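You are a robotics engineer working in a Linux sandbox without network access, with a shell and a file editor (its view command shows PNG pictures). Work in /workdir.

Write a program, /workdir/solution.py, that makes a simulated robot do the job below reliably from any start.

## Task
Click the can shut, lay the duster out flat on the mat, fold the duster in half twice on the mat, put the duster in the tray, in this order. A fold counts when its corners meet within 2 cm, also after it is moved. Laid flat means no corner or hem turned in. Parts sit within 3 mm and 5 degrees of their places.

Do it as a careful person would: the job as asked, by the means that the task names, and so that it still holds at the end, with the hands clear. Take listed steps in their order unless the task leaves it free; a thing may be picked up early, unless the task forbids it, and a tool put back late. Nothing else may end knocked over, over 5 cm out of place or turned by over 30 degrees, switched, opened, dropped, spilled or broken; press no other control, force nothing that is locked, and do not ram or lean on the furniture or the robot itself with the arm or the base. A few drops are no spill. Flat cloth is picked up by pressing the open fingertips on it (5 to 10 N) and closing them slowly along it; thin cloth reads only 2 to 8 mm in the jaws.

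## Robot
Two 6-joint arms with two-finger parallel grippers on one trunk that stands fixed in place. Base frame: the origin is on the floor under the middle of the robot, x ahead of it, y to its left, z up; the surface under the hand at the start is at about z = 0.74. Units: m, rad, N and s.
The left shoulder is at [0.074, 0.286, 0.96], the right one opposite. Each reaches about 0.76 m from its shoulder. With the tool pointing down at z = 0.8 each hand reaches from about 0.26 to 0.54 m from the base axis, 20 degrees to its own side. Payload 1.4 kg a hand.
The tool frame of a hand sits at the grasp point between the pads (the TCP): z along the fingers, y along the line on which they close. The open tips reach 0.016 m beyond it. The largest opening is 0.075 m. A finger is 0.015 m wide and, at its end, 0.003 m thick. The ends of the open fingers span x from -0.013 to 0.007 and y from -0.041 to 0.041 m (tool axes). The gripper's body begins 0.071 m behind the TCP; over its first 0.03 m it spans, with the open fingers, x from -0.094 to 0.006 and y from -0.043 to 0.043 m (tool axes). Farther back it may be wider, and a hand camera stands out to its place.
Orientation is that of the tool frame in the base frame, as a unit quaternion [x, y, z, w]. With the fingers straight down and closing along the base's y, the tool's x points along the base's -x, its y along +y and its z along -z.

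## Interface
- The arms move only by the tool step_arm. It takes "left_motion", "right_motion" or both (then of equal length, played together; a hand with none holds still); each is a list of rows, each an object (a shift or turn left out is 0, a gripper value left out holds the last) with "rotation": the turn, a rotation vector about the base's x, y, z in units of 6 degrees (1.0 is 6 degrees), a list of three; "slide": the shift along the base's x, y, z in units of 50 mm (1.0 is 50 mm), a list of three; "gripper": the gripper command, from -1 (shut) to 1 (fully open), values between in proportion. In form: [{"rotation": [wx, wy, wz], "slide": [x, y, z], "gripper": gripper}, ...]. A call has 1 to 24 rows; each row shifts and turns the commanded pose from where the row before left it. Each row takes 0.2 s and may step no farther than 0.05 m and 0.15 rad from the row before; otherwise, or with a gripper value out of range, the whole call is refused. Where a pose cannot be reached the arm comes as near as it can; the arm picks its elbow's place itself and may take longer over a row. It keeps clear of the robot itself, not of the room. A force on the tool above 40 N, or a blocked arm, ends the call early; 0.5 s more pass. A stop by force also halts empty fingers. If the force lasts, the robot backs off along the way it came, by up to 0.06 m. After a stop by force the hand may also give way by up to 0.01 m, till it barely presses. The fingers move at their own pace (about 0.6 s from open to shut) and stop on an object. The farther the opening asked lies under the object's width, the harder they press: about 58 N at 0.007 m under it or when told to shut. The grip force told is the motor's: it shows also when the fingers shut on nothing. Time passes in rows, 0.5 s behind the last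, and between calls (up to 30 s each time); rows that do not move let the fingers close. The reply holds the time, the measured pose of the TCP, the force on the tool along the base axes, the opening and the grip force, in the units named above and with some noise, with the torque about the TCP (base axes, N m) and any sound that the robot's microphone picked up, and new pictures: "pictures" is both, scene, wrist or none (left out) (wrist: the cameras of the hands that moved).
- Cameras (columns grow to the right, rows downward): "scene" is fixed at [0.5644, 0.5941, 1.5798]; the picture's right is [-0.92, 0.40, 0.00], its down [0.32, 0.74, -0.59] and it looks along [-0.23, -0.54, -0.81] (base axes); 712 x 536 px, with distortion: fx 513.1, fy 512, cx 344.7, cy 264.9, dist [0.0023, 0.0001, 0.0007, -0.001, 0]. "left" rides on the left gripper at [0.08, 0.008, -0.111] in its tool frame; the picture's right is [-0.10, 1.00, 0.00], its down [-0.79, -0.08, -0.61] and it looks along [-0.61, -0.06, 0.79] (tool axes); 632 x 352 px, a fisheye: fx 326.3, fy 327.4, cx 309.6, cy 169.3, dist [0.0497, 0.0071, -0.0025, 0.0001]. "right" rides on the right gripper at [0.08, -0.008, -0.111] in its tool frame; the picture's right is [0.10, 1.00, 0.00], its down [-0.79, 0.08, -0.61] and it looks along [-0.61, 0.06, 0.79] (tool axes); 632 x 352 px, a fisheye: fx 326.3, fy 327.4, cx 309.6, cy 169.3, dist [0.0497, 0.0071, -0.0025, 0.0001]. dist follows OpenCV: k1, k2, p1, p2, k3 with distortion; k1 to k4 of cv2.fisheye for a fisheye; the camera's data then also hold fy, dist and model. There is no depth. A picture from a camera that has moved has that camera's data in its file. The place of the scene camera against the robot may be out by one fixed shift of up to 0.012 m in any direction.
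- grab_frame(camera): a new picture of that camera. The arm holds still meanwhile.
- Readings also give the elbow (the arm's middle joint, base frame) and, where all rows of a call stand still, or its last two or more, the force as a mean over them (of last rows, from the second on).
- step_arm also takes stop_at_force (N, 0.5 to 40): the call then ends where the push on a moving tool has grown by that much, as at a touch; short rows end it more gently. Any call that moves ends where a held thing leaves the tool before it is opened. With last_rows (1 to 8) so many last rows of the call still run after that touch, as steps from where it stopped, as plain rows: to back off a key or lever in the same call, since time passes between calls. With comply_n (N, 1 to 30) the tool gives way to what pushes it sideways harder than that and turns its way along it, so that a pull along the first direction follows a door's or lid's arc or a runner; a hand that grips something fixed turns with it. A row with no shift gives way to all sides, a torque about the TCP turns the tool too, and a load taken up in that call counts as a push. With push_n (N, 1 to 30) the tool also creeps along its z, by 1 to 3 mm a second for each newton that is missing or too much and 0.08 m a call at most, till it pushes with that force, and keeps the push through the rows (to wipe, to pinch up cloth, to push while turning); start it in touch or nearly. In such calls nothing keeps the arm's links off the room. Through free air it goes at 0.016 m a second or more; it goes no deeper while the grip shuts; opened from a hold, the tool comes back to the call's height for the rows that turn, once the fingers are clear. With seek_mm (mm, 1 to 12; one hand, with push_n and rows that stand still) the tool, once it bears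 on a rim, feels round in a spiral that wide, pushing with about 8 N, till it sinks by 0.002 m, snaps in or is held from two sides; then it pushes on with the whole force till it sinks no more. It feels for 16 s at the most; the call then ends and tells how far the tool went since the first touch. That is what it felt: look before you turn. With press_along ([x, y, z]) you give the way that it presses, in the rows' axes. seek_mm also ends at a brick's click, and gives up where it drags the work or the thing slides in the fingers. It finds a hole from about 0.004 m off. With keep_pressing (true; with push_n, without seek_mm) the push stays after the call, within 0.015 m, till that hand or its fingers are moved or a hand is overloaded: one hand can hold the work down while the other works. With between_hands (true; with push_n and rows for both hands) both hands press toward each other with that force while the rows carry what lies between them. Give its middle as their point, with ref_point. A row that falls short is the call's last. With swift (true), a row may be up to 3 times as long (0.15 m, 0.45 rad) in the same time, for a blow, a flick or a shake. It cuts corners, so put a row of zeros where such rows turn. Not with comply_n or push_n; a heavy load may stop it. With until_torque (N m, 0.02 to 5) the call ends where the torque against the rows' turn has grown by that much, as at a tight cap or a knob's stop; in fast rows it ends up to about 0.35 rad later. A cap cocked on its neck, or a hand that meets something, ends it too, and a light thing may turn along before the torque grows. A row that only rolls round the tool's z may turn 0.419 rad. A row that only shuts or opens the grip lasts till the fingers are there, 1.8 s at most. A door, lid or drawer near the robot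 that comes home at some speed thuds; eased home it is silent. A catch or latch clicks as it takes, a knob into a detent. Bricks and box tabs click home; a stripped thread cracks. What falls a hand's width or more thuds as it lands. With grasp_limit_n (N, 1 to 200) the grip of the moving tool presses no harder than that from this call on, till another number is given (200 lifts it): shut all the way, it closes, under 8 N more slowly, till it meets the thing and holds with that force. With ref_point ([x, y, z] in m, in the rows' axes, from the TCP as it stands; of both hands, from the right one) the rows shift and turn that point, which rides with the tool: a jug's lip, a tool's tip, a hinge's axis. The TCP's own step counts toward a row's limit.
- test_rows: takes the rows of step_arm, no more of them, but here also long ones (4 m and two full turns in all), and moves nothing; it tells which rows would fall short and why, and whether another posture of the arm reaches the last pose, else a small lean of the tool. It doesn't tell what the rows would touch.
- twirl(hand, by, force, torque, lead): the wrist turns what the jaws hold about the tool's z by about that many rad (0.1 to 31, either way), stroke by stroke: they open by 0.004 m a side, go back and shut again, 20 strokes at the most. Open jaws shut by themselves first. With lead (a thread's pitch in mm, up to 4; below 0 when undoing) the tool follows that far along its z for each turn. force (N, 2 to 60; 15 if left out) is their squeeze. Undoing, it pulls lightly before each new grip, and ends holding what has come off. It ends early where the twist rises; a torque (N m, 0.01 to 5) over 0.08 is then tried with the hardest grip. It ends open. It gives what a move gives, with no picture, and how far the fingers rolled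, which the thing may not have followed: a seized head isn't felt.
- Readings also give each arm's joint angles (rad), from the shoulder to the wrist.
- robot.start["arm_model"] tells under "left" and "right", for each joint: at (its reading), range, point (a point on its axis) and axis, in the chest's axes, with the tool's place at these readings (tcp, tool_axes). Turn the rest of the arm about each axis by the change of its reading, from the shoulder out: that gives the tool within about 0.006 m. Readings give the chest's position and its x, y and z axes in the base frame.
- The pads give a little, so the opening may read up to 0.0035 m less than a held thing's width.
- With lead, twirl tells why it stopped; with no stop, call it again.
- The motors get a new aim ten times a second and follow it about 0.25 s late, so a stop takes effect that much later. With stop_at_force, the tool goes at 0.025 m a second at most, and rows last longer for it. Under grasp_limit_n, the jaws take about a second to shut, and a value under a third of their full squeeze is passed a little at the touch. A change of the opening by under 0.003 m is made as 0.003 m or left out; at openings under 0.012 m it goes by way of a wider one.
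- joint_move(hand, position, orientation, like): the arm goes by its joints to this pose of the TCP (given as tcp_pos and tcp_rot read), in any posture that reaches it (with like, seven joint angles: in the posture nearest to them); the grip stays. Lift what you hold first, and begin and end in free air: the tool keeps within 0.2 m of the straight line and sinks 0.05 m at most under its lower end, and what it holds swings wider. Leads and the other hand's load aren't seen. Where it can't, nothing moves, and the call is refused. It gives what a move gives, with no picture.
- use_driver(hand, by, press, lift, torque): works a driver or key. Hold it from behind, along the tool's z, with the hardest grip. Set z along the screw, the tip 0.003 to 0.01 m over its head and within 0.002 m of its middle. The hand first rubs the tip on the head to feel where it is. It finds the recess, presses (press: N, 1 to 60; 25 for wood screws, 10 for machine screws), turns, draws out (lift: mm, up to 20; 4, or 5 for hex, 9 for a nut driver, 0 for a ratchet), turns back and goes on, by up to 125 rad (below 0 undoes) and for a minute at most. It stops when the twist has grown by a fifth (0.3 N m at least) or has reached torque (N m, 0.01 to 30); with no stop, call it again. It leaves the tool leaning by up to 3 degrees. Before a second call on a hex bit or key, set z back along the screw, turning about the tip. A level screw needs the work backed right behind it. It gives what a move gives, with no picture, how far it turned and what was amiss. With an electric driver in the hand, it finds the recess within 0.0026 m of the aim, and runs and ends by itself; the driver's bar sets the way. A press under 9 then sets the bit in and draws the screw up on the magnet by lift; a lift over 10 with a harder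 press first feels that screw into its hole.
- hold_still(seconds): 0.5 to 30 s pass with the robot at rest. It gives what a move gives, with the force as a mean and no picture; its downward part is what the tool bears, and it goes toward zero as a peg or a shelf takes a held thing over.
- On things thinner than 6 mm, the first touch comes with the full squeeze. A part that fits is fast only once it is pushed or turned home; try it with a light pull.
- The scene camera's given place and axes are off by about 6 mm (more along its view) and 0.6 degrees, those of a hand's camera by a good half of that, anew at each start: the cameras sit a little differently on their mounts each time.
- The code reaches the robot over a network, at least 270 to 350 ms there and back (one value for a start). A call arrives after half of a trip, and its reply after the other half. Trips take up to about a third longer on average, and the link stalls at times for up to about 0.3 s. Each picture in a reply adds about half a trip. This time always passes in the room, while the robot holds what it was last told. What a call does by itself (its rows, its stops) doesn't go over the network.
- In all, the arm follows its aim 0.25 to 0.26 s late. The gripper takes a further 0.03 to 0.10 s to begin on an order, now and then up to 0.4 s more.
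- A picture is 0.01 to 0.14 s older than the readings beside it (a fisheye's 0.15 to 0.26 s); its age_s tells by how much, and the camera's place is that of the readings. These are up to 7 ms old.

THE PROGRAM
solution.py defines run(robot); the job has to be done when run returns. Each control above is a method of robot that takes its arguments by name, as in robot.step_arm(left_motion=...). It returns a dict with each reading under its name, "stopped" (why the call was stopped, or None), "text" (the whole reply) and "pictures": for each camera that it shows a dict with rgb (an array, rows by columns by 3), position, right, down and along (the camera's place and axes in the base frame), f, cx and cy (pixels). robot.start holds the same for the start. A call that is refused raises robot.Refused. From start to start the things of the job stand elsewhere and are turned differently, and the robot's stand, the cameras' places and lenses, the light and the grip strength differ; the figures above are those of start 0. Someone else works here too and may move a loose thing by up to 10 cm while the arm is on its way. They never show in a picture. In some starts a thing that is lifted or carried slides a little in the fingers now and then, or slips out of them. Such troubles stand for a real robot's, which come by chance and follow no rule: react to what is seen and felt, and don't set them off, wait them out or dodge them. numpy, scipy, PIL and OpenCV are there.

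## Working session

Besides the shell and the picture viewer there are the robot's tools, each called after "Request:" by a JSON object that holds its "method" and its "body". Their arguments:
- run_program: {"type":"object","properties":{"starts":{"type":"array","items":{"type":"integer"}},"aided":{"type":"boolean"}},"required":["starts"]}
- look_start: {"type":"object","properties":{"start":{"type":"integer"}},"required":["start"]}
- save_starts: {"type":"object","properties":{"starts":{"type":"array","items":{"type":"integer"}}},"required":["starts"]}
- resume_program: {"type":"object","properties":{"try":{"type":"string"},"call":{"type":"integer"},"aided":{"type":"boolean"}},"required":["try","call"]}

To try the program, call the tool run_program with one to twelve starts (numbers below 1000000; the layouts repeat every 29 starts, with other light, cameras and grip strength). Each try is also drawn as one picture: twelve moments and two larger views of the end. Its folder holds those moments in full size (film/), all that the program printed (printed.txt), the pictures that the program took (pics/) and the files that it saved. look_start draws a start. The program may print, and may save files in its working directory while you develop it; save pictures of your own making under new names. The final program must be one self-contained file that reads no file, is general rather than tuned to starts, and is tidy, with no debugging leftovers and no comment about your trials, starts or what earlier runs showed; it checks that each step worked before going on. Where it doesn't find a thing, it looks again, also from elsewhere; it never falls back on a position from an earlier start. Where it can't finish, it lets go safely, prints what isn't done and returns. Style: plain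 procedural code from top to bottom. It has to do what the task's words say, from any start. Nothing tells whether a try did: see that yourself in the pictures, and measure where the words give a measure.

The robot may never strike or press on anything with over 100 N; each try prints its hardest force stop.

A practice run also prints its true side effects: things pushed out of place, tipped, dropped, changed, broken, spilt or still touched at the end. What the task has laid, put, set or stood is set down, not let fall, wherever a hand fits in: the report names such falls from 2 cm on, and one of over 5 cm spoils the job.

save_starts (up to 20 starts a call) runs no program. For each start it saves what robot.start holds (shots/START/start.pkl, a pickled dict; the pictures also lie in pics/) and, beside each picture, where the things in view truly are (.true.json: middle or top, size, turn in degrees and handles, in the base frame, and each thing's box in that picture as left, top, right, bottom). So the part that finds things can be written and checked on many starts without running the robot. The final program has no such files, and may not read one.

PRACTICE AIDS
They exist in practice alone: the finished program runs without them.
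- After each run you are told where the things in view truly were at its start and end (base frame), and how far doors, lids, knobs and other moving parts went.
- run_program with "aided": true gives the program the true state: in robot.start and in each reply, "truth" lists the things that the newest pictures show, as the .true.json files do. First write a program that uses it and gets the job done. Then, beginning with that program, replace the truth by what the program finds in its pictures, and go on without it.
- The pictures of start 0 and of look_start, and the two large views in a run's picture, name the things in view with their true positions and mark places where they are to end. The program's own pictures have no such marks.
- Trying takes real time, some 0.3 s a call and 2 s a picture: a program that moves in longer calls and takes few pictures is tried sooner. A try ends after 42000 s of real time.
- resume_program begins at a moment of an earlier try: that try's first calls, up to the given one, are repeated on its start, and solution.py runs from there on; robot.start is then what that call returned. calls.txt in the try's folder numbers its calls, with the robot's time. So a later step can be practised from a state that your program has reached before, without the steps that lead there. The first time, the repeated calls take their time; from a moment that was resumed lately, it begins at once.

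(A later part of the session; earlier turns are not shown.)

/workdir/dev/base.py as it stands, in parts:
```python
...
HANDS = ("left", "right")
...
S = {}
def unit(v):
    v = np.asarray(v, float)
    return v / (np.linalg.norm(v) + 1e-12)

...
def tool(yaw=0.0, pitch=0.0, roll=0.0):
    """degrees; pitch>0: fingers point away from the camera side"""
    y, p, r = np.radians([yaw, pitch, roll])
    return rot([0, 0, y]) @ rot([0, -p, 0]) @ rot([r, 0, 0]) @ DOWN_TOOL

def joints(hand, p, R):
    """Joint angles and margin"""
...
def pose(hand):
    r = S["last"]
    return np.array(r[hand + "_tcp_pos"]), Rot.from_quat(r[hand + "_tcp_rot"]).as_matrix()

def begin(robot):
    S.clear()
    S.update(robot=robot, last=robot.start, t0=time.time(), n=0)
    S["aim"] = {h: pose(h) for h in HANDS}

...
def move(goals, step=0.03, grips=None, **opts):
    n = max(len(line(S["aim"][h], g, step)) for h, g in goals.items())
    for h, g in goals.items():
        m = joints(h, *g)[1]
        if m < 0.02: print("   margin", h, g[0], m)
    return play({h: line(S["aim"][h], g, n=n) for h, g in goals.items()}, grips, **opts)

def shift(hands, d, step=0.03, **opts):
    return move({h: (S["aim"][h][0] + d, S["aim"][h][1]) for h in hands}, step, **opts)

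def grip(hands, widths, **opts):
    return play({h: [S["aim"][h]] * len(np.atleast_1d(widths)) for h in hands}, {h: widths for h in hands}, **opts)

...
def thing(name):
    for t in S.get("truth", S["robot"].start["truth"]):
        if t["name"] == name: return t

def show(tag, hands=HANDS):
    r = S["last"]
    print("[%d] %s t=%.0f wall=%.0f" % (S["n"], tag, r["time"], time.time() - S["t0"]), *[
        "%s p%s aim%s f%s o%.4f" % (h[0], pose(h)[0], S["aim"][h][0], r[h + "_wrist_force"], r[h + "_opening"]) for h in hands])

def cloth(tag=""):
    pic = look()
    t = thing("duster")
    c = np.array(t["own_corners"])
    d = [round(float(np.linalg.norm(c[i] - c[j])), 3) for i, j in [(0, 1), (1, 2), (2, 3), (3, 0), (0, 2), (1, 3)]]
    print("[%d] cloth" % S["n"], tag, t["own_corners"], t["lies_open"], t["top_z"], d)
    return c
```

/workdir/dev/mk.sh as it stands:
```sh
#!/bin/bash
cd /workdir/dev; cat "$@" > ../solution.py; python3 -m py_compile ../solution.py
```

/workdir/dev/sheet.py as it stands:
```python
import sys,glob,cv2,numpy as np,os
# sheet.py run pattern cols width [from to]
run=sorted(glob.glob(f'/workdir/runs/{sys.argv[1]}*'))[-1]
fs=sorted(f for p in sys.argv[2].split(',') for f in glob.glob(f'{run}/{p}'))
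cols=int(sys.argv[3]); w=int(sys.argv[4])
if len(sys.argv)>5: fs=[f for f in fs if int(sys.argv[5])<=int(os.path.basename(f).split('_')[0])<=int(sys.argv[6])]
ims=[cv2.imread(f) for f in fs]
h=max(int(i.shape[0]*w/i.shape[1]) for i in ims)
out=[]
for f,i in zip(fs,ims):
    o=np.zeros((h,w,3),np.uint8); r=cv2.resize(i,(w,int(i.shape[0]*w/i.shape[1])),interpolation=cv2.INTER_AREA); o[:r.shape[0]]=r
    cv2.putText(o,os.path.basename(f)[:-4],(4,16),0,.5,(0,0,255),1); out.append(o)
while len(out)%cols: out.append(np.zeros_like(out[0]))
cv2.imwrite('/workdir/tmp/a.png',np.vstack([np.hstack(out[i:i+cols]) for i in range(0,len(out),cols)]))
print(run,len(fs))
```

Request:
{"method": "run_program", "body": {"starts": [0], "aided": true}}

```text
start 0: the program ran to its end; ended at 40 s after 21 calls; force stops 0; side effects: none; picture: runs/004_start0/film.png
truly, at the start (base frame, m): wax can middle [0.321, -0.156, 0.759], turned -100.0 degrees; wax can lid middle [0.328, -0.326, 0.746], turned 99.0 degrees; duster middle [0.478, -0.141, 0.76], its own corners [[0.409, -0.117, 0.741], [0.409, -0.22, 0.752], [0.515, -0.112, 0.741], [0.473, -0.033, 0.742]], 24% lying open; mat top [0.41, 0.055, 0.74], turned -90.0 degrees; tray top [0.426, 0.296, 0.744], turned -91.0 degrees; crayon middle [0.321, -0.411, 0.748], turned -20.0 degrees; tray middle [0.426, 0.296, 0.755], turned -91.0 degrees
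truly, at the end (base frame, m): wax can middle [0.321, -0.156, 0.759], turned -100.0 degrees; wax can lid middle [0.328, -0.326, 0.746], turned 99.0 degrees; duster middle [0.412, 0.054, 0.752], its own corners [[0.422, -0.024, 0.741], [0.578, -0.002, 0.742], [0.415, -0.003, 0.744], [0.311, 0.094, 0.743]], 43% lying open; mat top [0.41, 0.055, 0.74], turned -90.0 degrees; tray top [0.426, 0.296, 0.744], turned -91.0 degrees; tray middle [0.426, 0.296, 0.755], turned -91.0 degrees; crayon middle [0.321, -0.411, 0.748], turned -20.0 degrees
h as was asked; the commanded pose now lies on the row's line, as far along as t
[5] down t=10 wall=13 l p[0.254 0.33  0.972] aim[0.25 0.33 0.97] f[0.1, -0.3, -0.8] o0.0751 r p[ 0.425 -0.21   0.758] aim[ 0.425 -0.21   0.758] f[1.3, 0.8, 3.7] o0.0500
[6] shut t=13 wall=22 l p[0.254 0.33  0.972] aim[0.25 0.33 0.97] f[-0.7, -0.1, 0.4] o0.0751 r p[ 0.425 -0.21   0.758] aim[ 0.425 -0.21   0.758] f[0.8, -0.1, 0.4] o0.0081
[7] up t=15 wall=28 l p[0.254 0.33  0.972] aim[0.25 0.33 0.97] f[0.4, 0.1, 0.7] o0.0751 r p[ 0.424 -0.21   0.865] aim[ 0.425 -0.21   0.878] f[0.8, 0.0, -1.2] o0.0081
[8] cloth  [[0.367, -0.149, 0.741], [0.408, -0.227, 0.867], [0.512, -0.106, 0.741], [0.473, -0.033, 0.742]] 0.25 0.88 [0.154, 0.203, 0.083, 0.157, 0.151, 0.24]
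[9] up t=19 wall=37 l p[0.254 0.33  0.972] aim[0.25 0.33 0.97] f[1.4, 0.2, -1.0] o0.0751 r p[ 0.401 -0.018  1.041] aim[ 0.4  -0.02  1.05] f[-0.2, -0.8, -1.7] o0.0078
[10] cloth  [[0.388, -0.085, 0.776], [0.39, -0.034, 1.064], [0.401, -0.012, 0.797], [0.477, -0.03, 0.741]] 0.16 1.064 [0.292, 0.268, 0.096, 0.11, 0.077, 0.335]
[11] up t=22 wall=43 l p[0.254 0.33  0.972] aim[0.25 0.33 0.97] f[-0.1, 0.6, -0.5] o0.0751 r p[0.403 0.027 1.178] aim[0.4  0.03 1.2 ] f[0.8, 1.2, -0.4] o0.0078
[12] cloth  [[0.441, -0.008, 0.91], [0.388, 0.006, 1.195], [0.401, 0.029, 0.933], [0.421, 0.094, 0.807]] 0.17 1.195 [0.29, 0.263, 0.143, 0.146, 0.059, 0.399]
[13] up t=25 wall=50 l p[0.302 0.254 1.   ] aim[0.3  0.25 1.  ] f[1.5, 1.1, 1.9] o0.0751 r p[0.404 0.028 1.18 ] aim[0.4  0.03 1.2 ] f[0.2, 1.0, -0.7] o0.0078
[14] cloth  [[0.434, -0.007, 0.909], [0.388, 0.006, 1.196], [0.404, 0.038, 0.934], [0.432, 0.075, 0.804]] 0.16 1.196 [0.291, 0.264, 0.138, 0.133, 0.06, 0.4]
[15] up t=28 wall=56 l p[0.303 0.253 1.001] aim[0.3  0.25 1.  ] f[2.2, 0.0, 1.0] o0.0751 r p[0.304 0.039 1.127] aim[0.3  0.03 1.13] f[2.6, 3.5, 2.9] o0.0078
[16] cloth  [[0.348, -0.015, 0.867], [0.294, 0.02, 1.149], [0.303, 0.021, 0.875], [0.293, 0.094, 0.749]] 0.18 1.149 [0.289, 0.274, 0.146, 0.17, 0.058, 0.407]
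[17] up t=34 wall=68 l p[0.303 0.253 1.001] aim[0.3  0.25 1.  ] f[1.4, 0.8, 1.5] o0.0751 r p[0.539 0.032 0.788] aim[0.54 0.03 0.78] f[-5.1, -4.0, 0.4] o0.0078
[18] cloth  [[0.422, -0.024, 0.741], [0.533, 0.021, 0.818], [0.415, -0.003, 0.745], [0.311, 0.094, 0.743]] 0.4 0.818 [0.142, 0.141, 0.142, 0.162, 0.022, 0.245]
[21] cloth  [[0.422, -0.024, 0.741], [0.578, -0.002, 0.742], [0.415, -0.003, 0.744], [0.311, 0.094, 0.743]] 0.43 0.78 [0.158, 0.163, 0.142, 0.162, 0.022, 0.284]
```

```bash
cd /workdir; head -4 runs/004*/printed.txt | cut -c1-250; python3 dev/sheet.py 004 'pics/*.png' 4 480 1 30
```

```text
(array([ 0.191,  0.11 ,  1.747,  1.284, -0.01 , -0.185]), np.float64(0.25158159852805095)) [0.192, 0.11, 0.0, 1.747, 1.285, 1.581, 0.187]
(array([-0.8  ,  0.344,  1.451,  1.344,  0.006,  0.788]), np.float64(0.19157171107689863)) [0.799, 0.342, 0.0, 1.452, 1.344, 1.576, 0.787]
[1] cloth  [[0.409, -0.117, 0.741], [0.409, -0.22, 0.752], [0.515, -0.112, 0.741], [0.473, -0.033, 0.742]] 0.24 0.808 [0.104, 0.152, 0.089, 0.106, 0.106, 0.198]
[3] over t=5 wall=4 l p[0.254 0.33  0.972] aim[0.25 0.33 0.97] f[2.5, -0.2, 1.3] o0.0751 r p[ 0.393 -0.232  0.851] aim[ 0.399 -0.229  0.85 ] f[-3.3, -1.3, 0.4] o0.0751
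/workdir/runs/004_start0 14
```

View /workdir/tmp/a.png

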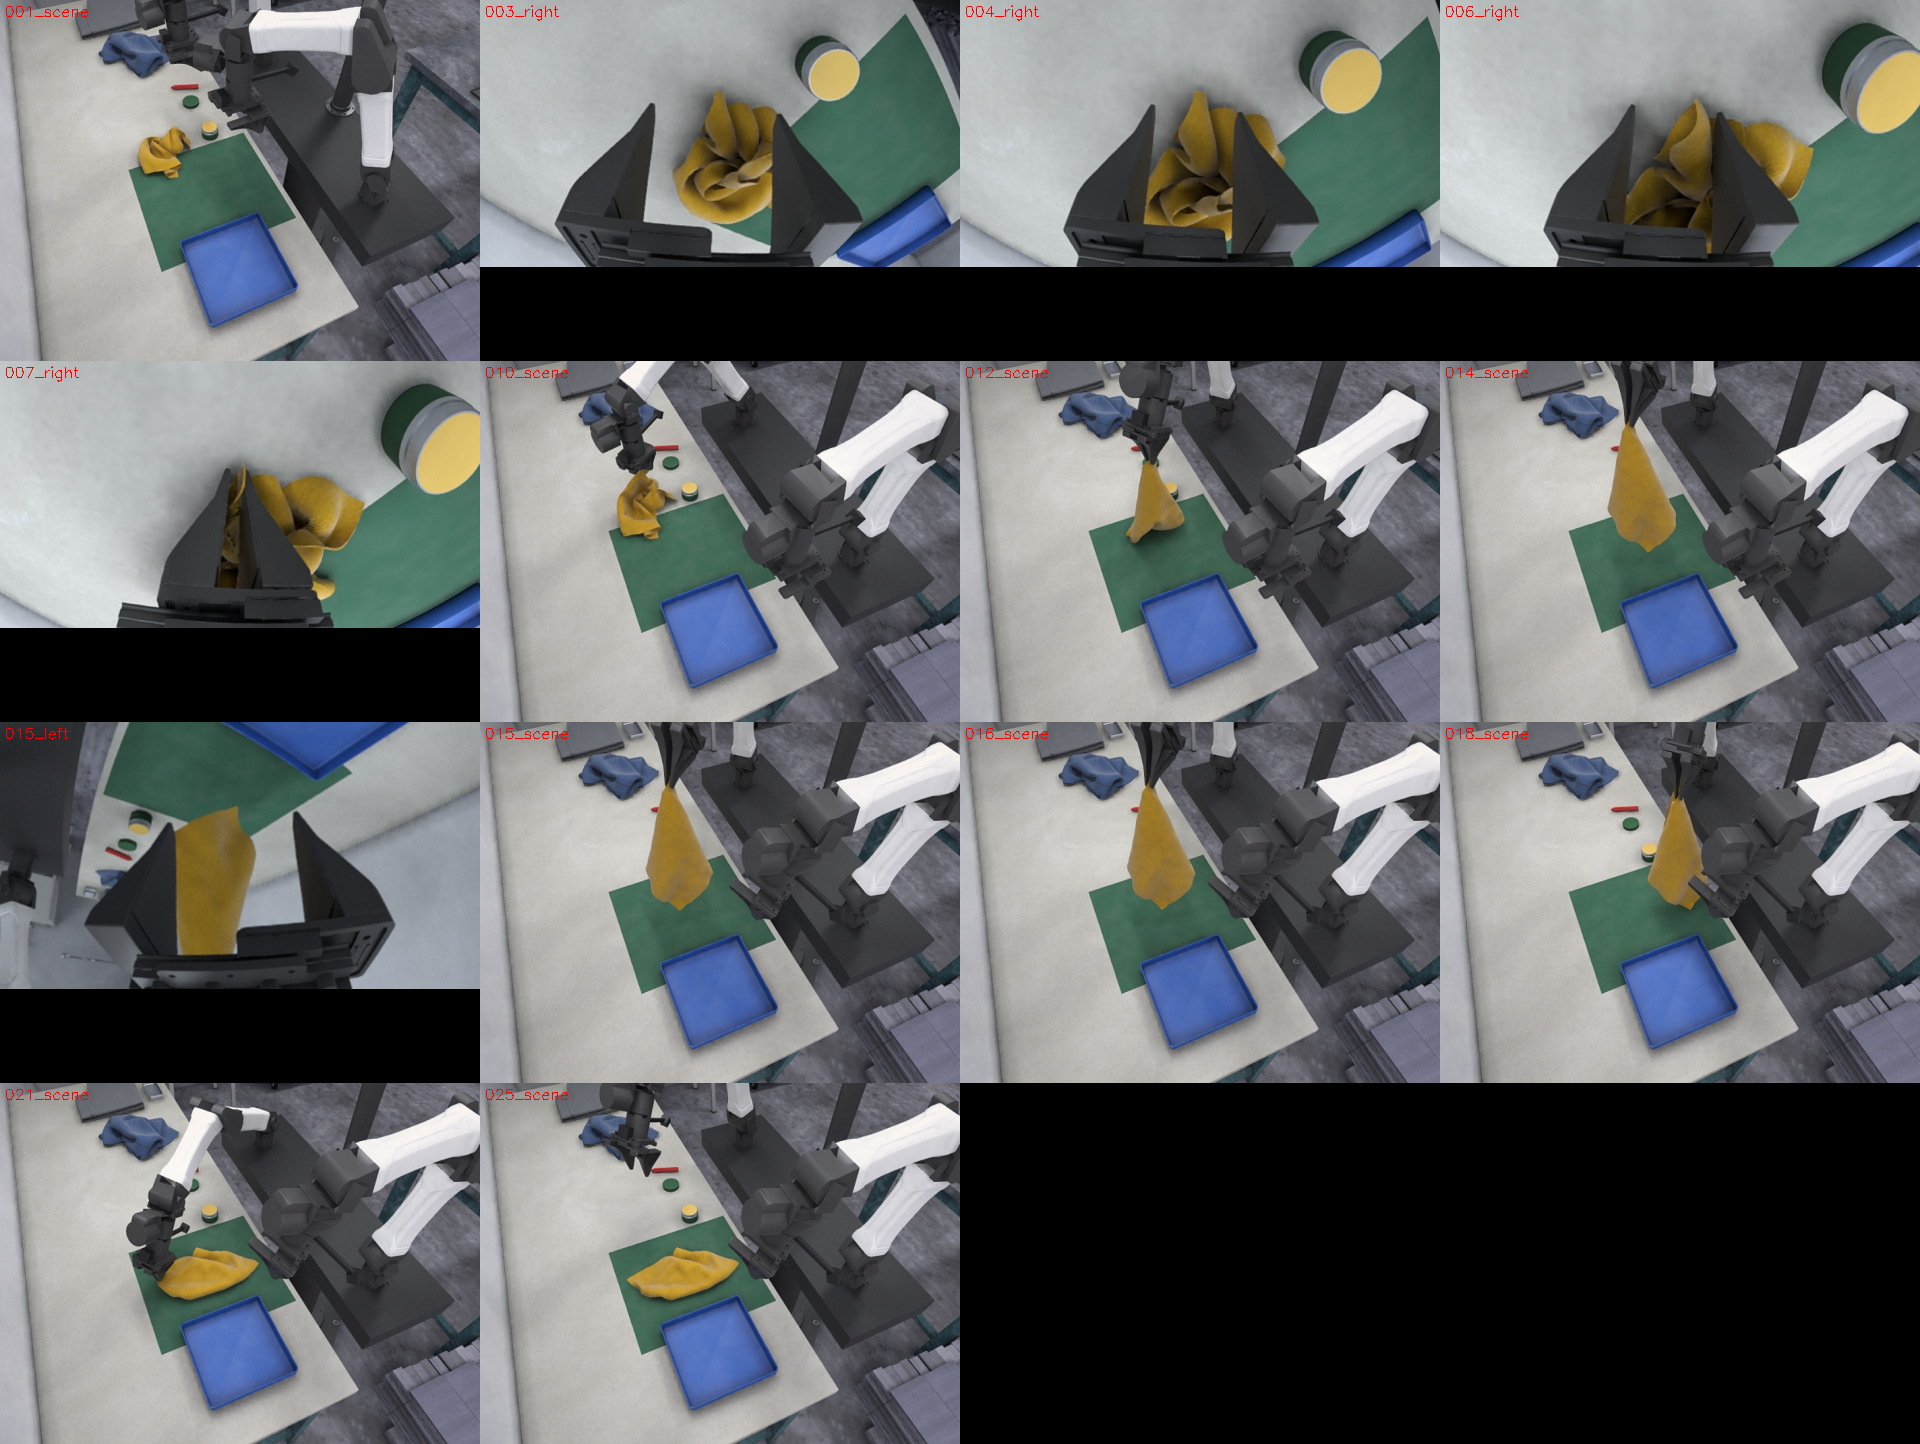

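```bash
cd /workdir; cat > tmp/lay.py <<'E'
import json,numpy as np,cv2
ims=[]
for s in range(29):
    T=json.load(open(f'shots/{s}/pics/000_scene.true.json'))['things']
    g=lambda n,k:[x for x in T if x['name']==n and k in x][0]
    m=np.array(g('mat','top')['top'][:2]); tr=g('tray','centre'); can=np.array(g('wax can','centre')['centre'][:2]); lid=np.array(g('wax can lid','centre')['centre'][:2])
    a=np.radians(tr['yaw']); R=np.array([[np.cos(a),-np.sin(a)],[np.sin(a),np.cos(a)]])
    tc=np.array(tr['centre'][:2])+np.array([[1,1],[1,-1],[-1,-1],[-1,1]])*0.1125@R.T
    print(s,m,'free width %.3f'%(tc[:,1].min()-(m[1]-.174)),'at dx %.2f'%(tc[tc[:,1].argmin(),0]-m[0]),'can rel',(can-m).round(3),'gap %.3f'%(tc[:,1].min()-can[1]-.029),'tray max dy %.3f'%(tc[:,1].max()-m[1]),'tray min dx %.3f'%(tc[:,0].min()-m[0]))
E
python3 tmp/lay.py; python3 - <<'E'
import pickle,numpy as np,cv2
d=pickle.load(open('/workdir/shots/0/start.pkl','rb'));p=d['pictures']['scene']
for uv in [(530,458),(361,197),(438,323),(240,402),(191,252),(60,500),(12,20)]:
    r=p['along']+p['right']*(uv[0]-p['cx'])/p['f']+p['down']*(uv[1]-p['cy'])/p['fy']
    print(uv,p['position']+r*(0.74-p['position'][2])/r[2])
E
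```

```text
0 [0.41  0.055] free width 0.301 at dx 0.13 can rel [-0.089 -0.211] gap 0.309 tray max dy 0.355 tray min dx -0.098
1 [0.41  0.055] free width 0.331 at dx 0.14 can rel [-0.106 -0.19 ] gap 0.318 tray max dy 0.417 tray min dx -0.079
2 [0.46  0.055] free width 0.213 at dx 0.06 can rel [-0.084 -0.245] gap 0.255 tray max dy 0.349 tray min dx -0.131
3 [0.46  0.005] free width 0.315 at dx -0.16 can rel [-0.098 -0.192] gap 0.304 tray max dy 0.389 tray min dx -0.180
4 [0.46  0.105] free width 0.322 at dx -0.05 can rel [-0.125 -0.243] gap 0.362 tray max dy 0.408 tray min dx -0.092
5 [0.46  0.205] free width 0.223 at dx 0.00 can rel [-0.075 -0.223] gap 0.243 tray max dy 0.339 tray min dx -0.076
6 [0.41  0.155] free width 0.298 at dx -0.03 can rel [-0.122 -0.254] gap 0.349 tray max dy 0.374 tray min dx -0.061
7 [0.36  0.205] free width 0.305 at dx 0.16 can rel [-0.087 -0.228] gap 0.330 tray max dy 0.409 tray min dx -0.053
8 [0.41  0.155] free width 0.280 at dx -0.06 can rel [-0.161 -0.247] gap 0.324 tray max dy 0.394 tray min dx -0.133
9 [0.41  0.155] free width 0.289 at dx -0.04 can rel [-0.126 -0.232] gap 0.318 tray max dy 0.395 tray min dx -0.101
10 [0.41  0.055] free width 0.281 at dx 0.06 can rel [-0.074 -0.19 ] gap 0.268 tray max dy 0.343 tray min dx -0.161
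11 [0.46  0.105] free width 0.235 at dx 0.12 can rel [-0.073 -0.255] gap 0.287 tray max dy 0.341 tray min dx -0.098
12 [0.46  0.005] free width 0.285 at dx 0.04 can rel [-0.066 -0.362] gap 0.444 tray max dy 0.411 tray min dx -0.157
13 [0.41  0.055] free width 0.287 at dx -0.02 can rel [-0.056 -0.203] gap 0.287 tray max dy 0.393 tray min dx -0.087
14 [0.46  0.105] free width 0.256 at dx 0.05 can rel [-0.172 -0.219] gap 0.272 tray max dy 0.310 tray min dx -0.178
15 [0.41  0.105] free width 0.307 at dx -0.12 can rel [-0.198 -0.208] gap 0.312 tray max dy 0.419 tray min dx -0.190
16 [0.46  0.055] free width 0.251 at dx 0.15 can rel [-0.08  -0.188] gap 0.236 tray max dy 0.377 tray min dx -0.055
17 [0.46  0.105] free width 0.254 at dx 0.02 can rel [-0.148 -0.378] gap 0.429 tray max dy 0.360 tray min dx -0.046
18 [0.46  0.105] free width 0.228 at dx 0.14 can rel [-0.139 -0.195] gap 0.220 tray max dy 0.314 tray min dx -0.082
19 [0.41  0.005] free width 0.312 at dx -0.02 can rel [-0.089 -0.246] gap 0.355 tray max dy 0.386 tray min dx -0.040
20 [0.46  0.205] free width 0.260 at dx 0.15 can rel [-0.105 -0.265] gap 0.322 tray max dy 0.330 tray min dx -0.076
21 [0.41  0.155] free width 0.265 at dx 0.05 can rel [-0.034 -0.381] gap 0.443 tray max dy 0.407 tray min dx -0.127
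22 [0.46  0.105] free width 0.258 at dx 0.10 can rel [-0.054 -0.193] gap 0.248 tray max dy 0.372 tray min dx -0.112
23 [0.46  0.105] free width 0.233 at dx -0.01 can rel [-0.151 -0.288] gap 0.318 tray max dy 0.355 tray min dx -0.096
24 [0.46  0.205] free width 0.248 at dx 0.06 can rel [-0.142 -0.226] gap 0.271 tray max dy 0.318 tray min dx -0.163
25 [0.46  0.105] free width 0.244 at dx -0.12 can rel [-0.056 -0.225] gap 0.266 tray max dy 0.334 tray min dx -0.167
26 [0.46  0.205] free width 0.236 at dx 0.05 can rel [-0.138 -0.238] gap 0.271 tray max dy 0.346 tray min dx -0.162
27 [0.41  0.055] free width 0.305 at dx 0.07 can rel [-0.117 -0.199] gap 0.301 tray max dy 0.403 tray min dx -0.143
28 [0.36  0.005] free width 0.264 at dx 0.02 can rel [-0.077 -0.201] gap 0.262 tray max dy 0.390 tray min dx -0.081
(530, 458) [0.20379894 0.50272362 0.74      ]
(361, 197) [ 0.21369876 -0.11933469  0.74      ]
(438, 323) [0.21592381 0.23041826 0.74      ]
(240, 402) [0.59893961 0.23005883 0.74      ]
(191, 252) [ 0.59862988 -0.11841596  0.74      ]
(60, 500) [0.89376385 0.26945381 0.74      ]
(12, 20) [ 0.88967041 -1.22853448  0.74      ]
```

```bash
cd /workdir/dev; cat > b2.py <<'E'
def reach(hand, p, yaw, least=0.0, most=35):
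    best = None
    for pitch in np.arange(least, most + 1, 2.5):
        R = tool(yaw, pitch)
        m = joints(hand, p, R)[1]
        if m > 0.2: return R
        if best is None or m > best[0]: best = (m, R)
    return best[1]

def at(hand, p, yaw, least=0.0, most=35):
    return np.array(p, float), reach(hand, p, yaw, least, most)

TIP = np.array([-0.003, 0, 0.016])
def pinch(hand, xy, yaw, width=0.04, push=6, least=10, pics='wrist'):
    R = reach(hand, [xy[0], xy[1], 0.755], yaw, least)
    p = np.array([xy[0], xy[1], 0.74]) - R @ TIP
    move({hand: (p + [0, 0, 0.07], R)}, grips={hand: width})
    move({hand: (p + [0, 0, 0.025], R)}, 0.02, pictures=pics)
    shift([hand], [0, 0, -0.045], 0.008, stop_at_force=4); show('touch', [hand])
    grip([hand], [width] * 2 + list(np.linspace(width, 0, 8)), push_n=push, pictures=pics); show('shut', [hand])

def yawof(v):
    return np.degrees(np.arctan2(v[1], v[0]))
E
cat > e2.py <<'E'
def run(robot):
    begin(robot)
    c = cloth()
    cen = np.array(thing('duster')['centre'])
    move({'left': ([0.25,0.38,0.97], tool(0))})
    g = c[1] + 0.015*unit(cen-c[1])
    pinch('right', g, 35, 0.05)
    shift(['right'], [0,0,0.12], 0.02)
    move({'right': at('right',[0.40,-0.02,1.05],35,20,60)},0.02)
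    move({'right': at('right',[0.33,0.16,1.16],45,20,70)},0.02); cloth('hang')
    move({'right': at('right',[0.36,0.10,1.05],45,20,70)},0.02)
    move({'right': at('right',[0.42,-0.08,0.93],30,20,70)},0.02); c=cloth('tail')
    d = unit((c[1]-c[3])*[1,1,0])
    pinch('left', c[3]+0.02*d, yawof(d), 0.04)
    shift(['left'], [0,0,0.06], 0.02); cloth('lift')
    move({'right': at('right',[0.36,-0.11,1.0],45,20,60),'left':at('left',[0.36,0.21,1.0],-45,20,60)},0.02); cloth('both'); show('')
    move({'right': at('right',[0.36,-0.135,1.0],45,20,60),'left':at('left',[0.36,0.235,1.0],-45,20,60)},0.005); cloth('both'); show('')
    move({'right': at('right',[0.30,-0.135,0.93],45,20,60),'left':at('left',[0.30,0.235,0.93],-45,20,60)},0.02); cloth('low'); show('')
    move({'right': at('right',[0.48,-0.135,0.82],45,20,60),'left':at('left',[0.48,0.235,0.82],-45,20,60)},0.02,pictures='wrist'); cloth('laid'); show('')
E
./mk.sh base.py b2.py e2.py
```

```text
(no output)
```

Request:
{"method": "run_program", "body": {"starts": [0], "aided": true}}

```text
start 0: the program ran to its end; ended at 61 s after 27 calls; force stops 0; side effects: buffing cloth is still touched; picture: runs/005_start0/film.png
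truly, at the start (base frame, m): wax can middle [0.321, -0.156, 0.759], turned -100.0 degrees; wax can lid middle [0.328, -0.326, 0.746], turned 99.0 degrees; duster middle [0.478, -0.141, 0.76], its own corners [[0.409, -0.117, 0.741], [0.409, -0.22, 0.752], [0.515, -0.112, 0.741], [0.473, -0.033, 0.742]], 24% lying open; mat top [0.41, 0.055, 0.74], turned -90.0 degrees; tray top [0.426, 0.296, 0.744], turned -91.0 degrees; crayon middle [0.321, -0.411, 0.748], turned -20.0 degrees; tray middle [0.426, 0.296, 0.755], turned -91.0 degrees
truly, at the end (base frame, m): wax can middle [0.321, -0.156, 0.759], turned -100.0 degrees; wax can lid middle [0.328, -0.326, 0.746], turned 99.0 degrees; duster middle [0.453, 0.058, 0.775], its own corners [[0.317, -0.002, 0.752], [0.472, -0.129, 0.819], [0.402, 0.073, 0.741], [0.416, 0.208, 0.745]], 45% lying open; mat top [0.41, 0.055, 0.74], turned -90.0 degrees; tray top [0.426, 0.296, 0.744], turned -91.0 degrees; tray middle [0.426, 0.296, 0.755], turned -91.0 degrees; crayon middle [0.321, -0.411, 0.748], turned -20.0 degrees
 hand): the force on the tool changed by as much as was asked; the commanded pose now lies on the row's line, as far along as t
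[5] touch t=10 wall=13 r p[ 0.419 -0.213  0.757] aim[ 0.419 -0.213  0.757] f[0.4, 1.3, 3.9] o0.0500
[6] shut t=14 wall=21 r p[ 0.418 -0.209  0.756] aim[ 0.418 -0.209  0.756] f[-4.3, 0.2, 7.7] o0.0019
[10] cloth hang [[0.322, 0.15, 0.936], [0.324, 0.144, 1.129], [0.362, 0.183, 0.953], [0.352, 0.179, 0.836]] 0.12 1.173 [0.193, 0.184, 0.117, 0.108, 0.055, 0.296]
[13] cloth tail [[0.421, -0.014, 0.741], [0.414, -0.089, 0.924], [0.432, -0.028, 0.741], [0.396, 0.093, 0.741]] 0.26 0.944 [0.198, 0.194, 0.126, 0.11, 0.018, 0.259]
   stopped: stopped in row 6 (left hand): the force on the tool changed by as much as was asked; the commanded pose now lies on the row's line, as far along as th
[16] touch t=38 wall=79 l p[0.399 0.078 0.76 ] aim[0.399 0.078 0.76 ] f[0.5, -0.8, 3.5] o0.0400
[17] shut t=46 wall=99 l p[0.404 0.078 0.759] aim[0.404 0.078 0.759] f[-2.6, 2.9, 7.4] o0.0059
[19] cloth lift [[0.423, -0.021, 0.741], [0.414, -0.089, 0.924], [0.435, -0.028, 0.741], [0.378, 0.092, 0.741]] 0.25 0.944 [0.195, 0.194, 0.133, 0.122, 0.014, 0.26]
[21] cloth both [[0.373, 0.006, 0.767], [0.363, -0.116, 0.99], [0.385, 0.072, 0.834], [0.354, 0.221, 0.876]] 0.16 1.008 [0.254, 0.245, 0.158, 0.242, 0.095, 0.356]
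[21]  t=52 wall=114 l p[0.358 0.202 0.973] aim[0.36 0.21 1.  ] f[-0.5, -1.4, -1.5] o0.0011 r p[ 0.37  -0.106  0.989] aim[ 0.36 -0.11  1.  ] f[2.6, 3.1, 1.5] o0.0019
[23] cloth both [[0.347, 0.023, 0.783], [0.356, -0.128, 0.99], [0.367, 0.076, 0.844], [0.357, 0.225, 0.881]] 0.16 1.004 [0.256, 0.251, 0.154, 0.225, 0.083, 0.369]
[23]  t=54 wall=119 l p[0.36  0.216 0.98 ] aim[0.36  0.235 1.   ] f[0.8, -4.5, 0.5] o0.0011 r p[ 0.364 -0.12   0.99 ] aim[ 0.36  -0.135  1.   ] f[3.9, 5.1, 1.5] o0.0019
[25] cloth low [[0.3, 0.021, 0.741], [0.297, -0.13, 0.925], [0.312, 0.076, 0.781], [0.295, 0.225, 0.817]] 0.16 0.939 [0.238, 0.252, 0.154, 0.218, 0.069, 0.371]
[25]  t=56 wall=124 l p[0.297 0.216 0.916] aim[0.3   0.235 0.93 ] f[2.4, -3.7, 1.3] o0.0011 r p[ 0.301 -0.121  0.923] aim[ 0.3   -0.135  0.93 ] f[2.3, 5.2, -0.8] o0.0019
[27] cloth laid [[0.317, -0.002, 0.752], [0.472, -0.129, 0.819], [0.402, 0.073, 0.741], [0.416, 0.208, 0.745]] 0.45 0.833 [0.211, 0.228, 0.136, 0.232, 0.114, 0.35]
[27]  t=60 wall=133 l p[0.472 0.214 0.807] aim[0.48  0.235 0.82 ] f[-3.3, -3.1, 1.0] o0.0011 r p[ 0.479 -0.122  0.818] aim[ 0.48  -0.135  0.82 ] f[-3.9, 2.1, -0.9] o0.0019
```

```bash
cd /workdir; python3 dev/sheet.py 005 'pics/*.png' 4 440 2 50
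```

```text
/workdir/runs/005_start0 13
```

View /workdir/tmp/a.png

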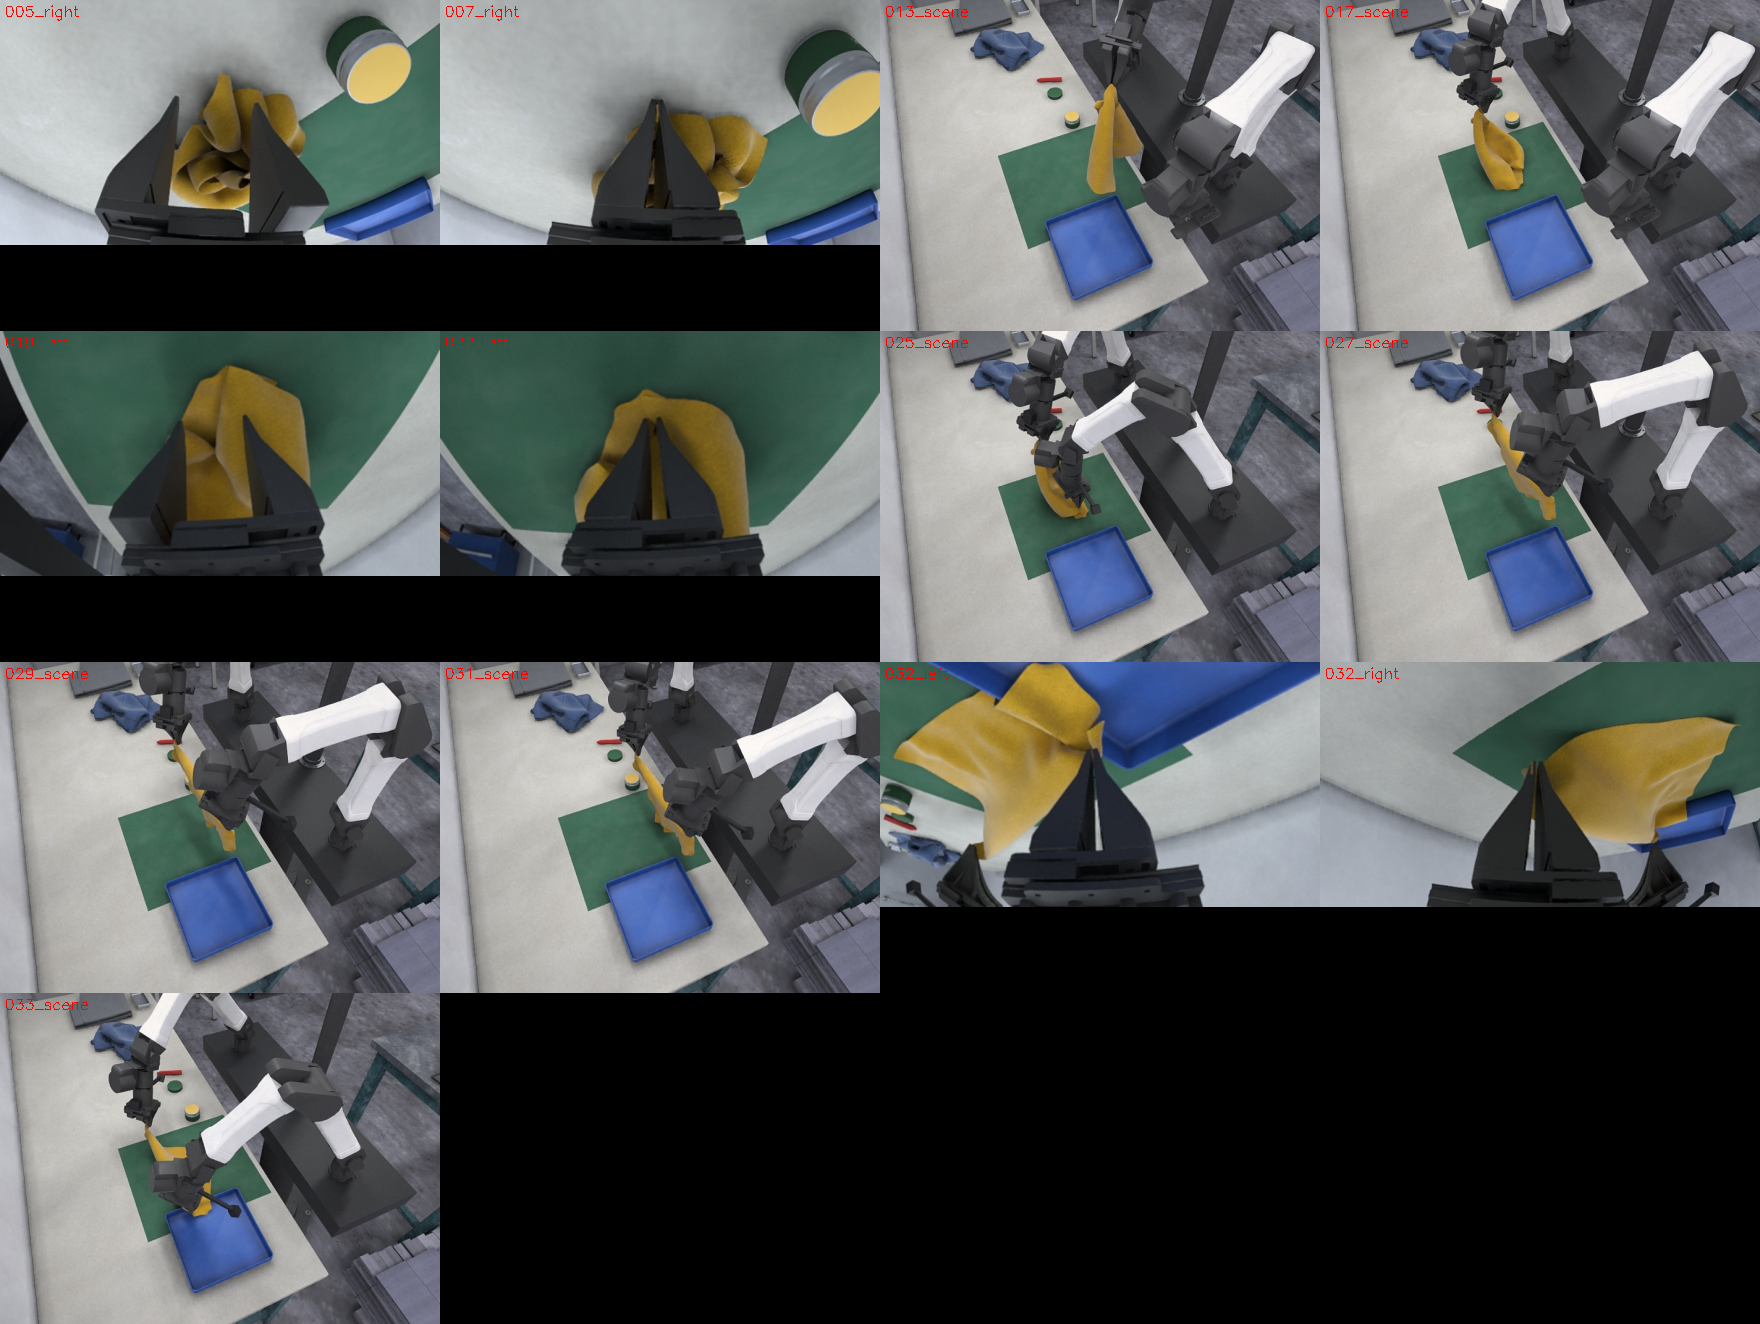

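```bash
cd /workdir/dev; tail -4 ../runs/005*/calls.txt; pip list 2>/dev/null | head -40; cat > e3.py <<'E'
def stretch(far):
    for i in range(8):
        a,b=S['aim']['left'],S['aim']['right']
        gap=np.linalg.norm(a[0]-b[0]); u=unit(a[0]-b[0])
        if gap>far: break
        r=move({'left':(a[0]+u*0.012,a[1]),'right':(b[0]-u*0.012,b[1])},0.004,stop_at_force=5); show('stretch %.3f'%np.linalg.norm(pose('left')[0]-pose('right')[0]))
        if r['stopped']: break
def run(robot):
    begin(robot)
    move({'left':at('left',[0.46,0.15,0.79],-45,20)})
    grip(['left'],[0.04]*2); shift(['left'],[0,0,0.1])
    move({'right':at('right',[0.52,-0.10,0.82],45,20),'left':at('left',[0.3,0.3,0.95],-45,20)})
    c=cloth()
    d=unit((np.array(thing('duster')['centre'])-c[0])*[1,1,0])
    move({'right':at('right',[0.50,-0.14,0.85],30,20)})
    c=cloth()
    pinch('left', c[0]+0.015*d, -20, 0.04)
    shift(['left'], [0,0,0.08], 0.02,pictures='wrist'); cloth('lift')
    move({'right': at('right',[0.50,-0.07,1.07],25,20,60),'left':at('left',[0.50,0.14,1.07],-25,20,60)},0.02); cloth('both'); show('')
    stretch(0.31); cloth('taut')
    a,b=S['aim']['left'][0],S['aim']['right'][0]
    w=np.linalg.norm(a-b)/2-0.004; y=0.025
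    def both(x,z,**o): move({'right': at('right',[x,y-w,z],25,20,60),'left':at('left',[x,y+w,z],-25,20,60)},0.02,**o)
    both(0.53,1.05,pictures='wrist'); cloth()
    both(0.47,0.97); both(0.28,0.775,pictures='wrist'); cloth('laid')
    grip(HANDS,[0.03]*3,pictures='wrist'); shift(HANDS,[-0.02,0,0.1],pictures='wrist')
    move({'right': at('right',[0.25,-0.3,0.97],0),'left':at('left',[0.2,0.3,0.97],0)}); cloth('end')
E
./mk.sh base.py b2.py e3.py
```

```text
24 56.5 s step_arm
25 56.9 s grab_frame
26 60.1 s step_arm
27 60.8 s grab_frame
```

Request:
{"method": "resume_program", "body": {"try": "005_start0", "call": 26, "aided": true}}

```text
start 0: the program ran to its end; ended at 108 s after 26 calls; force stops 0; side effects: none; picture: runs/006_start0/film.png
truly, at the start (base frame, m): wax can middle [0.321, -0.156, 0.759], turned -100.0 degrees; wax can lid middle [0.328, -0.326, 0.746], turned 99.0 degrees; duster middle [0.478, -0.141, 0.76], its own corners [[0.409, -0.117, 0.741], [0.409, -0.22, 0.752], [0.515, -0.112, 0.741], [0.473, -0.033, 0.742]], 24% lying open; mat top [0.41, 0.055, 0.74], turned -90.0 degrees; tray top [0.426, 0.296, 0.744], turned -91.0 degrees; crayon middle [0.321, -0.411, 0.748], turned -20.0 degrees; tray middle [0.426, 0.296, 0.755], turned -91.0 degrees
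truly, at the end (base frame, m): wax can middle [0.321, -0.156, 0.759], turned -100.0 degrees; wax can lid middle [0.328, -0.326, 0.746], turned 99.0 degrees; duster middle [0.446, -0.06, 0.758], its own corners [[0.473, -0.084, 0.744], [0.264, -0.092, 0.751], [0.476, -0.084, 0.747], [0.545, -0.004, 0.741]], 30% lying open; mat top [0.41, 0.055, 0.74], turned -90.0 degrees; tray top [0.426, 0.296, 0.744], turned -91.0 degrees; crayon middle [0.321, -0.411, 0.748], turned -20.0 degrees; tray middle [0.426, 0.296, 0.755], turned -91.0 degrees
[5] cloth  [[0.32, -0.057, 0.75], [0.518, -0.125, 0.823], [0.399, 0.032, 0.741], [0.439, 0.185, 0.772]] 0.56 0.834 [0.222, 0.213, 0.161, 0.271, 0.119, 0.324]
[7] cloth  [[0.322, -0.07, 0.75], [0.495, -0.158, 0.839], [0.41, 0.009, 0.741], [0.468, 0.179, 0.741]] 0.57 0.849 [0.214, 0.211, 0.18, 0.289, 0.119, 0.352]
   stopped: stopped in row 5 (left hand): the force on the tool changed by as much as was asked; the commanded pose now lies on the row's line, as far along as th
[10] touch t=77 wall=34 l p[ 0.335 -0.049  0.76 ] aim[ 0.335 -0.049  0.76 ] f[0.0, 0.3, 3.6] o0.0403
[11] shut t=82 wall=41 l p[ 0.338 -0.053  0.759] aim[ 0.338 -0.053  0.759] f[-2.4, 2.5, 6.6] o0.0000
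[13] cloth lift [[0.323, -0.071, 0.751], [0.495, -0.158, 0.839], [0.411, 0.008, 0.741], [0.468, 0.179, 0.741]] 0.56 0.849 [0.212, 0.21, 0.18, 0.289, 0.119, 0.352]
[15] cloth both [[0.523, -0.083, 0.818], [0.495, -0.087, 1.054], [0.523, -0.044, 0.842], [0.531, 0.008, 0.741]] 0.15 1.074 [0.238, 0.218, 0.114, 0.119, 0.046, 0.329]
[15]  t=89 wall=57 l p[0.499 0.143 1.048] aim[0.5  0.14 1.07] f[-2.2, 0.1, -1.6] o0.0000 r p[ 0.505 -0.08   1.057] aim[ 0.5  -0.07  1.07] f[-3.3, -2.6, -2.2] o0.0019
   stopped: stopped in row 3 (right hand): the force on the tool changed by as much as was asked; the commanded pose now lies on the row's line, as far along as t
[16] stretch 0.236 t=91 wall=60 l p[0.502 0.15  1.047] aim[0.502 0.15  1.047] f[-0.5, 0.6, -1.3] o0.0000 r p[ 0.503 -0.086  1.048] aim[ 0.503 -0.086  1.048] f[0.1, 0.1, -1.2] o0.0019
[17] cloth taut [[0.522, -0.087, 0.809], [0.493, -0.093, 1.045], [0.516, -0.052, 0.833], [0.532, 0.007, 0.741]] 0.15 1.064 [0.238, 0.217, 0.11, 0.116, 0.043, 0.322]
[19] cloth  [[0.54, -0.094, 0.824], [0.517, -0.092, 1.058], [0.534, -0.056, 0.849], [0.556, -0.004, 0.741]] 0.15 1.079 [0.235, 0.213, 0.122, 0.123, 0.046, 0.331]
[22] cloth laid [[0.473, -0.084, 0.744], [0.274, -0.096, 0.783], [0.477, -0.084, 0.746], [0.545, -0.004, 0.741]] 0.3 0.798 [0.203, 0.207, 0.105, 0.108, 0.004, 0.289]
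[26] cloth end [[0.473, -0.084, 0.744], [0.264, -0.092, 0.751], [0.476, -0.084, 0.747], [0.545, -0.004, 0.741]] 0.3 0.796 [0.209, 0.212, 0.106, 0.108, 0.004, 0.295]
```

```bash
cd /workdir; python3 dev/sheet.py 006 'pics/*left.png' 3 500 1 46
```

```text
/workdir/runs/006_start0 2
```

View /workdir/tmp/a.png

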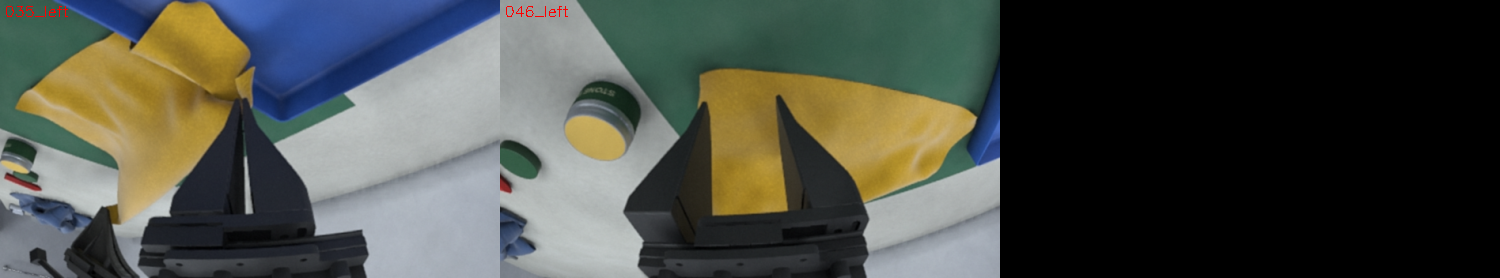

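```bash
cd /workdir; python3 dev/sheet.py 006 'pics/*left.png' 2 632 46 51; ls runs/006*/pics | tr '\n' ' '
```

```text
/workdir/runs/006_start0 3
035_left.json 035_left.png 035_right.json 035_right.png 042_scene.json 042_scene.png 044_scene.json 044_scene.png 046_left.json 046_left.png 049_left.json 049_left.png 051_left.json 051_left.png 052_scene.json 052_scene.png 055_scene.json 055_scene.png 057_scene.json 057_scene.png 058_left.json 058_left.png 058_right.json 058_right.png 059_scene.json 059_scene.png 061_left.json 061_left.png 061_right.json 061_right.png 063_scene.json 063_scene.png 064_left.json 064_left.png 064_right.json 064_right.png 065_left.json 065_left.png 065_right.json 065_right.png 068_scene.json 068_scene.png 
```

View /workdir/tmp/a.png

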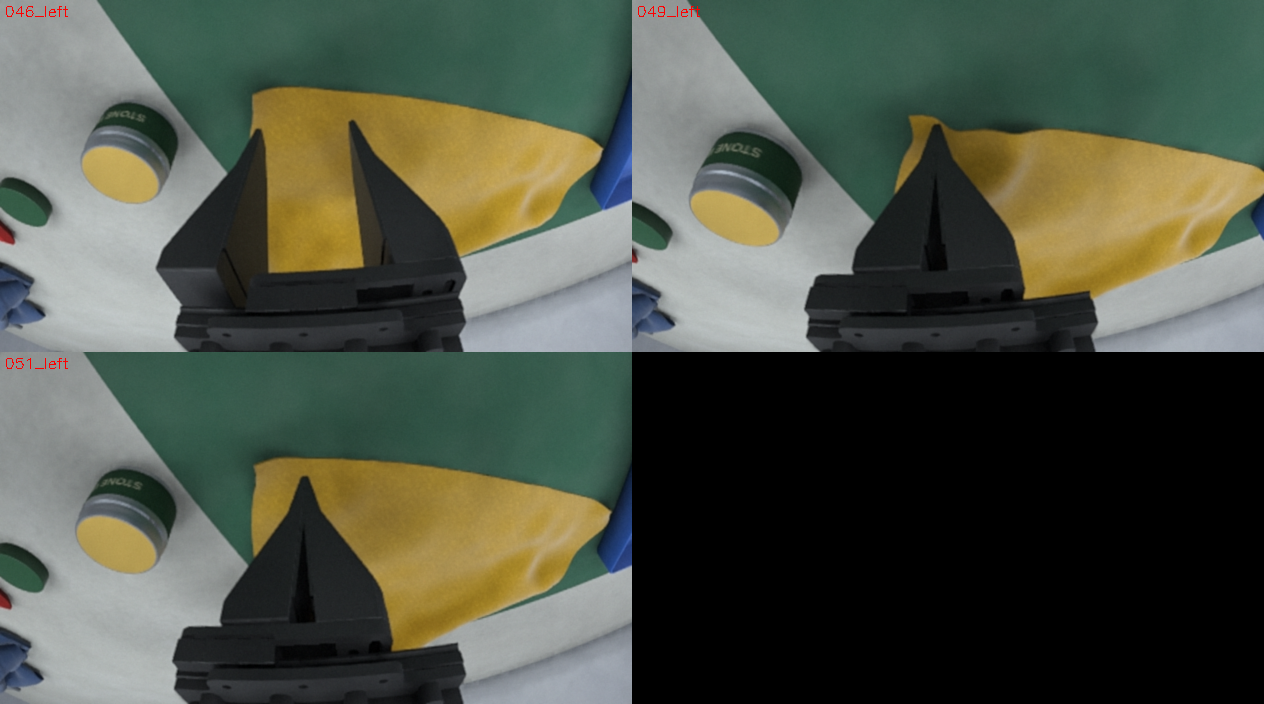

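```bash
cd /workdir/dev; sed -n '25,36p' ../runs/006*/calls.txt | tr '\n' ';'; cat > e4.py <<'E'
def trial(hand, xy, yaw, width, push, pitch, steps):
    R = tool(yaw, pitch)
    p = np.array([xy[0], xy[1], 0.74]) - R @ TIP
    move({hand: (p + [0, 0, 0.05], R)}, grips={hand: width})
    move({hand: (p + [0, 0, 0.015], R)}, 0.02)
    shift([hand], [0, 0, -0.035], 0.008, stop_at_force=4)
    grip([hand], [width] * 3, push_n=push, pictures='wrist'); z=pose(hand)[0][2]; f=S['last'][hand+'_wrist_force']
    grip([hand], list(np.linspace(width, 0, steps+1)[1:]), push_n=push, pictures='wrist'); o=S['last'][hand+'_opening']
    shift([hand],[0,0,0.05],0.02,pictures='wrist'); o2=S['last'][hand+'_opening']
    print('TRIAL',yaw,width,push,pitch,steps,'z',z,f,'open',o,o2)
    shift([hand],[0,0,-0.04],0.02); grip([hand],[width]); shift([hand],[0,0,0.04])
def run(robot):
    begin(robot)
    for w,push,pitch,steps in [(0.04,10,10,8),(0.06,6,10,8),(0.06,6,0,8),(0.075,8,25,10),(0.04,6,25,8),(0.06,10,10,1)]:
        c=cloth()
        trial('left', c[0]+[0.02,0.035,0], -20, w, push, pitch, steps)
E
./mk.sh base.py b2.py e4.py
```

```text
25 56.9 s grab_frame;26 60.1 s step_arm;27 62.0 s step_arm;28 63.5 s step_arm;29 65.1 s step_arm;30 67.6 s step_arm;31 67.9 s grab_frame;32 69.3 s step_arm;33 69.7 s grab_frame;34 73.3 s step_arm;35 74.8 s step_arm;36 77.4 s step_arm;
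```

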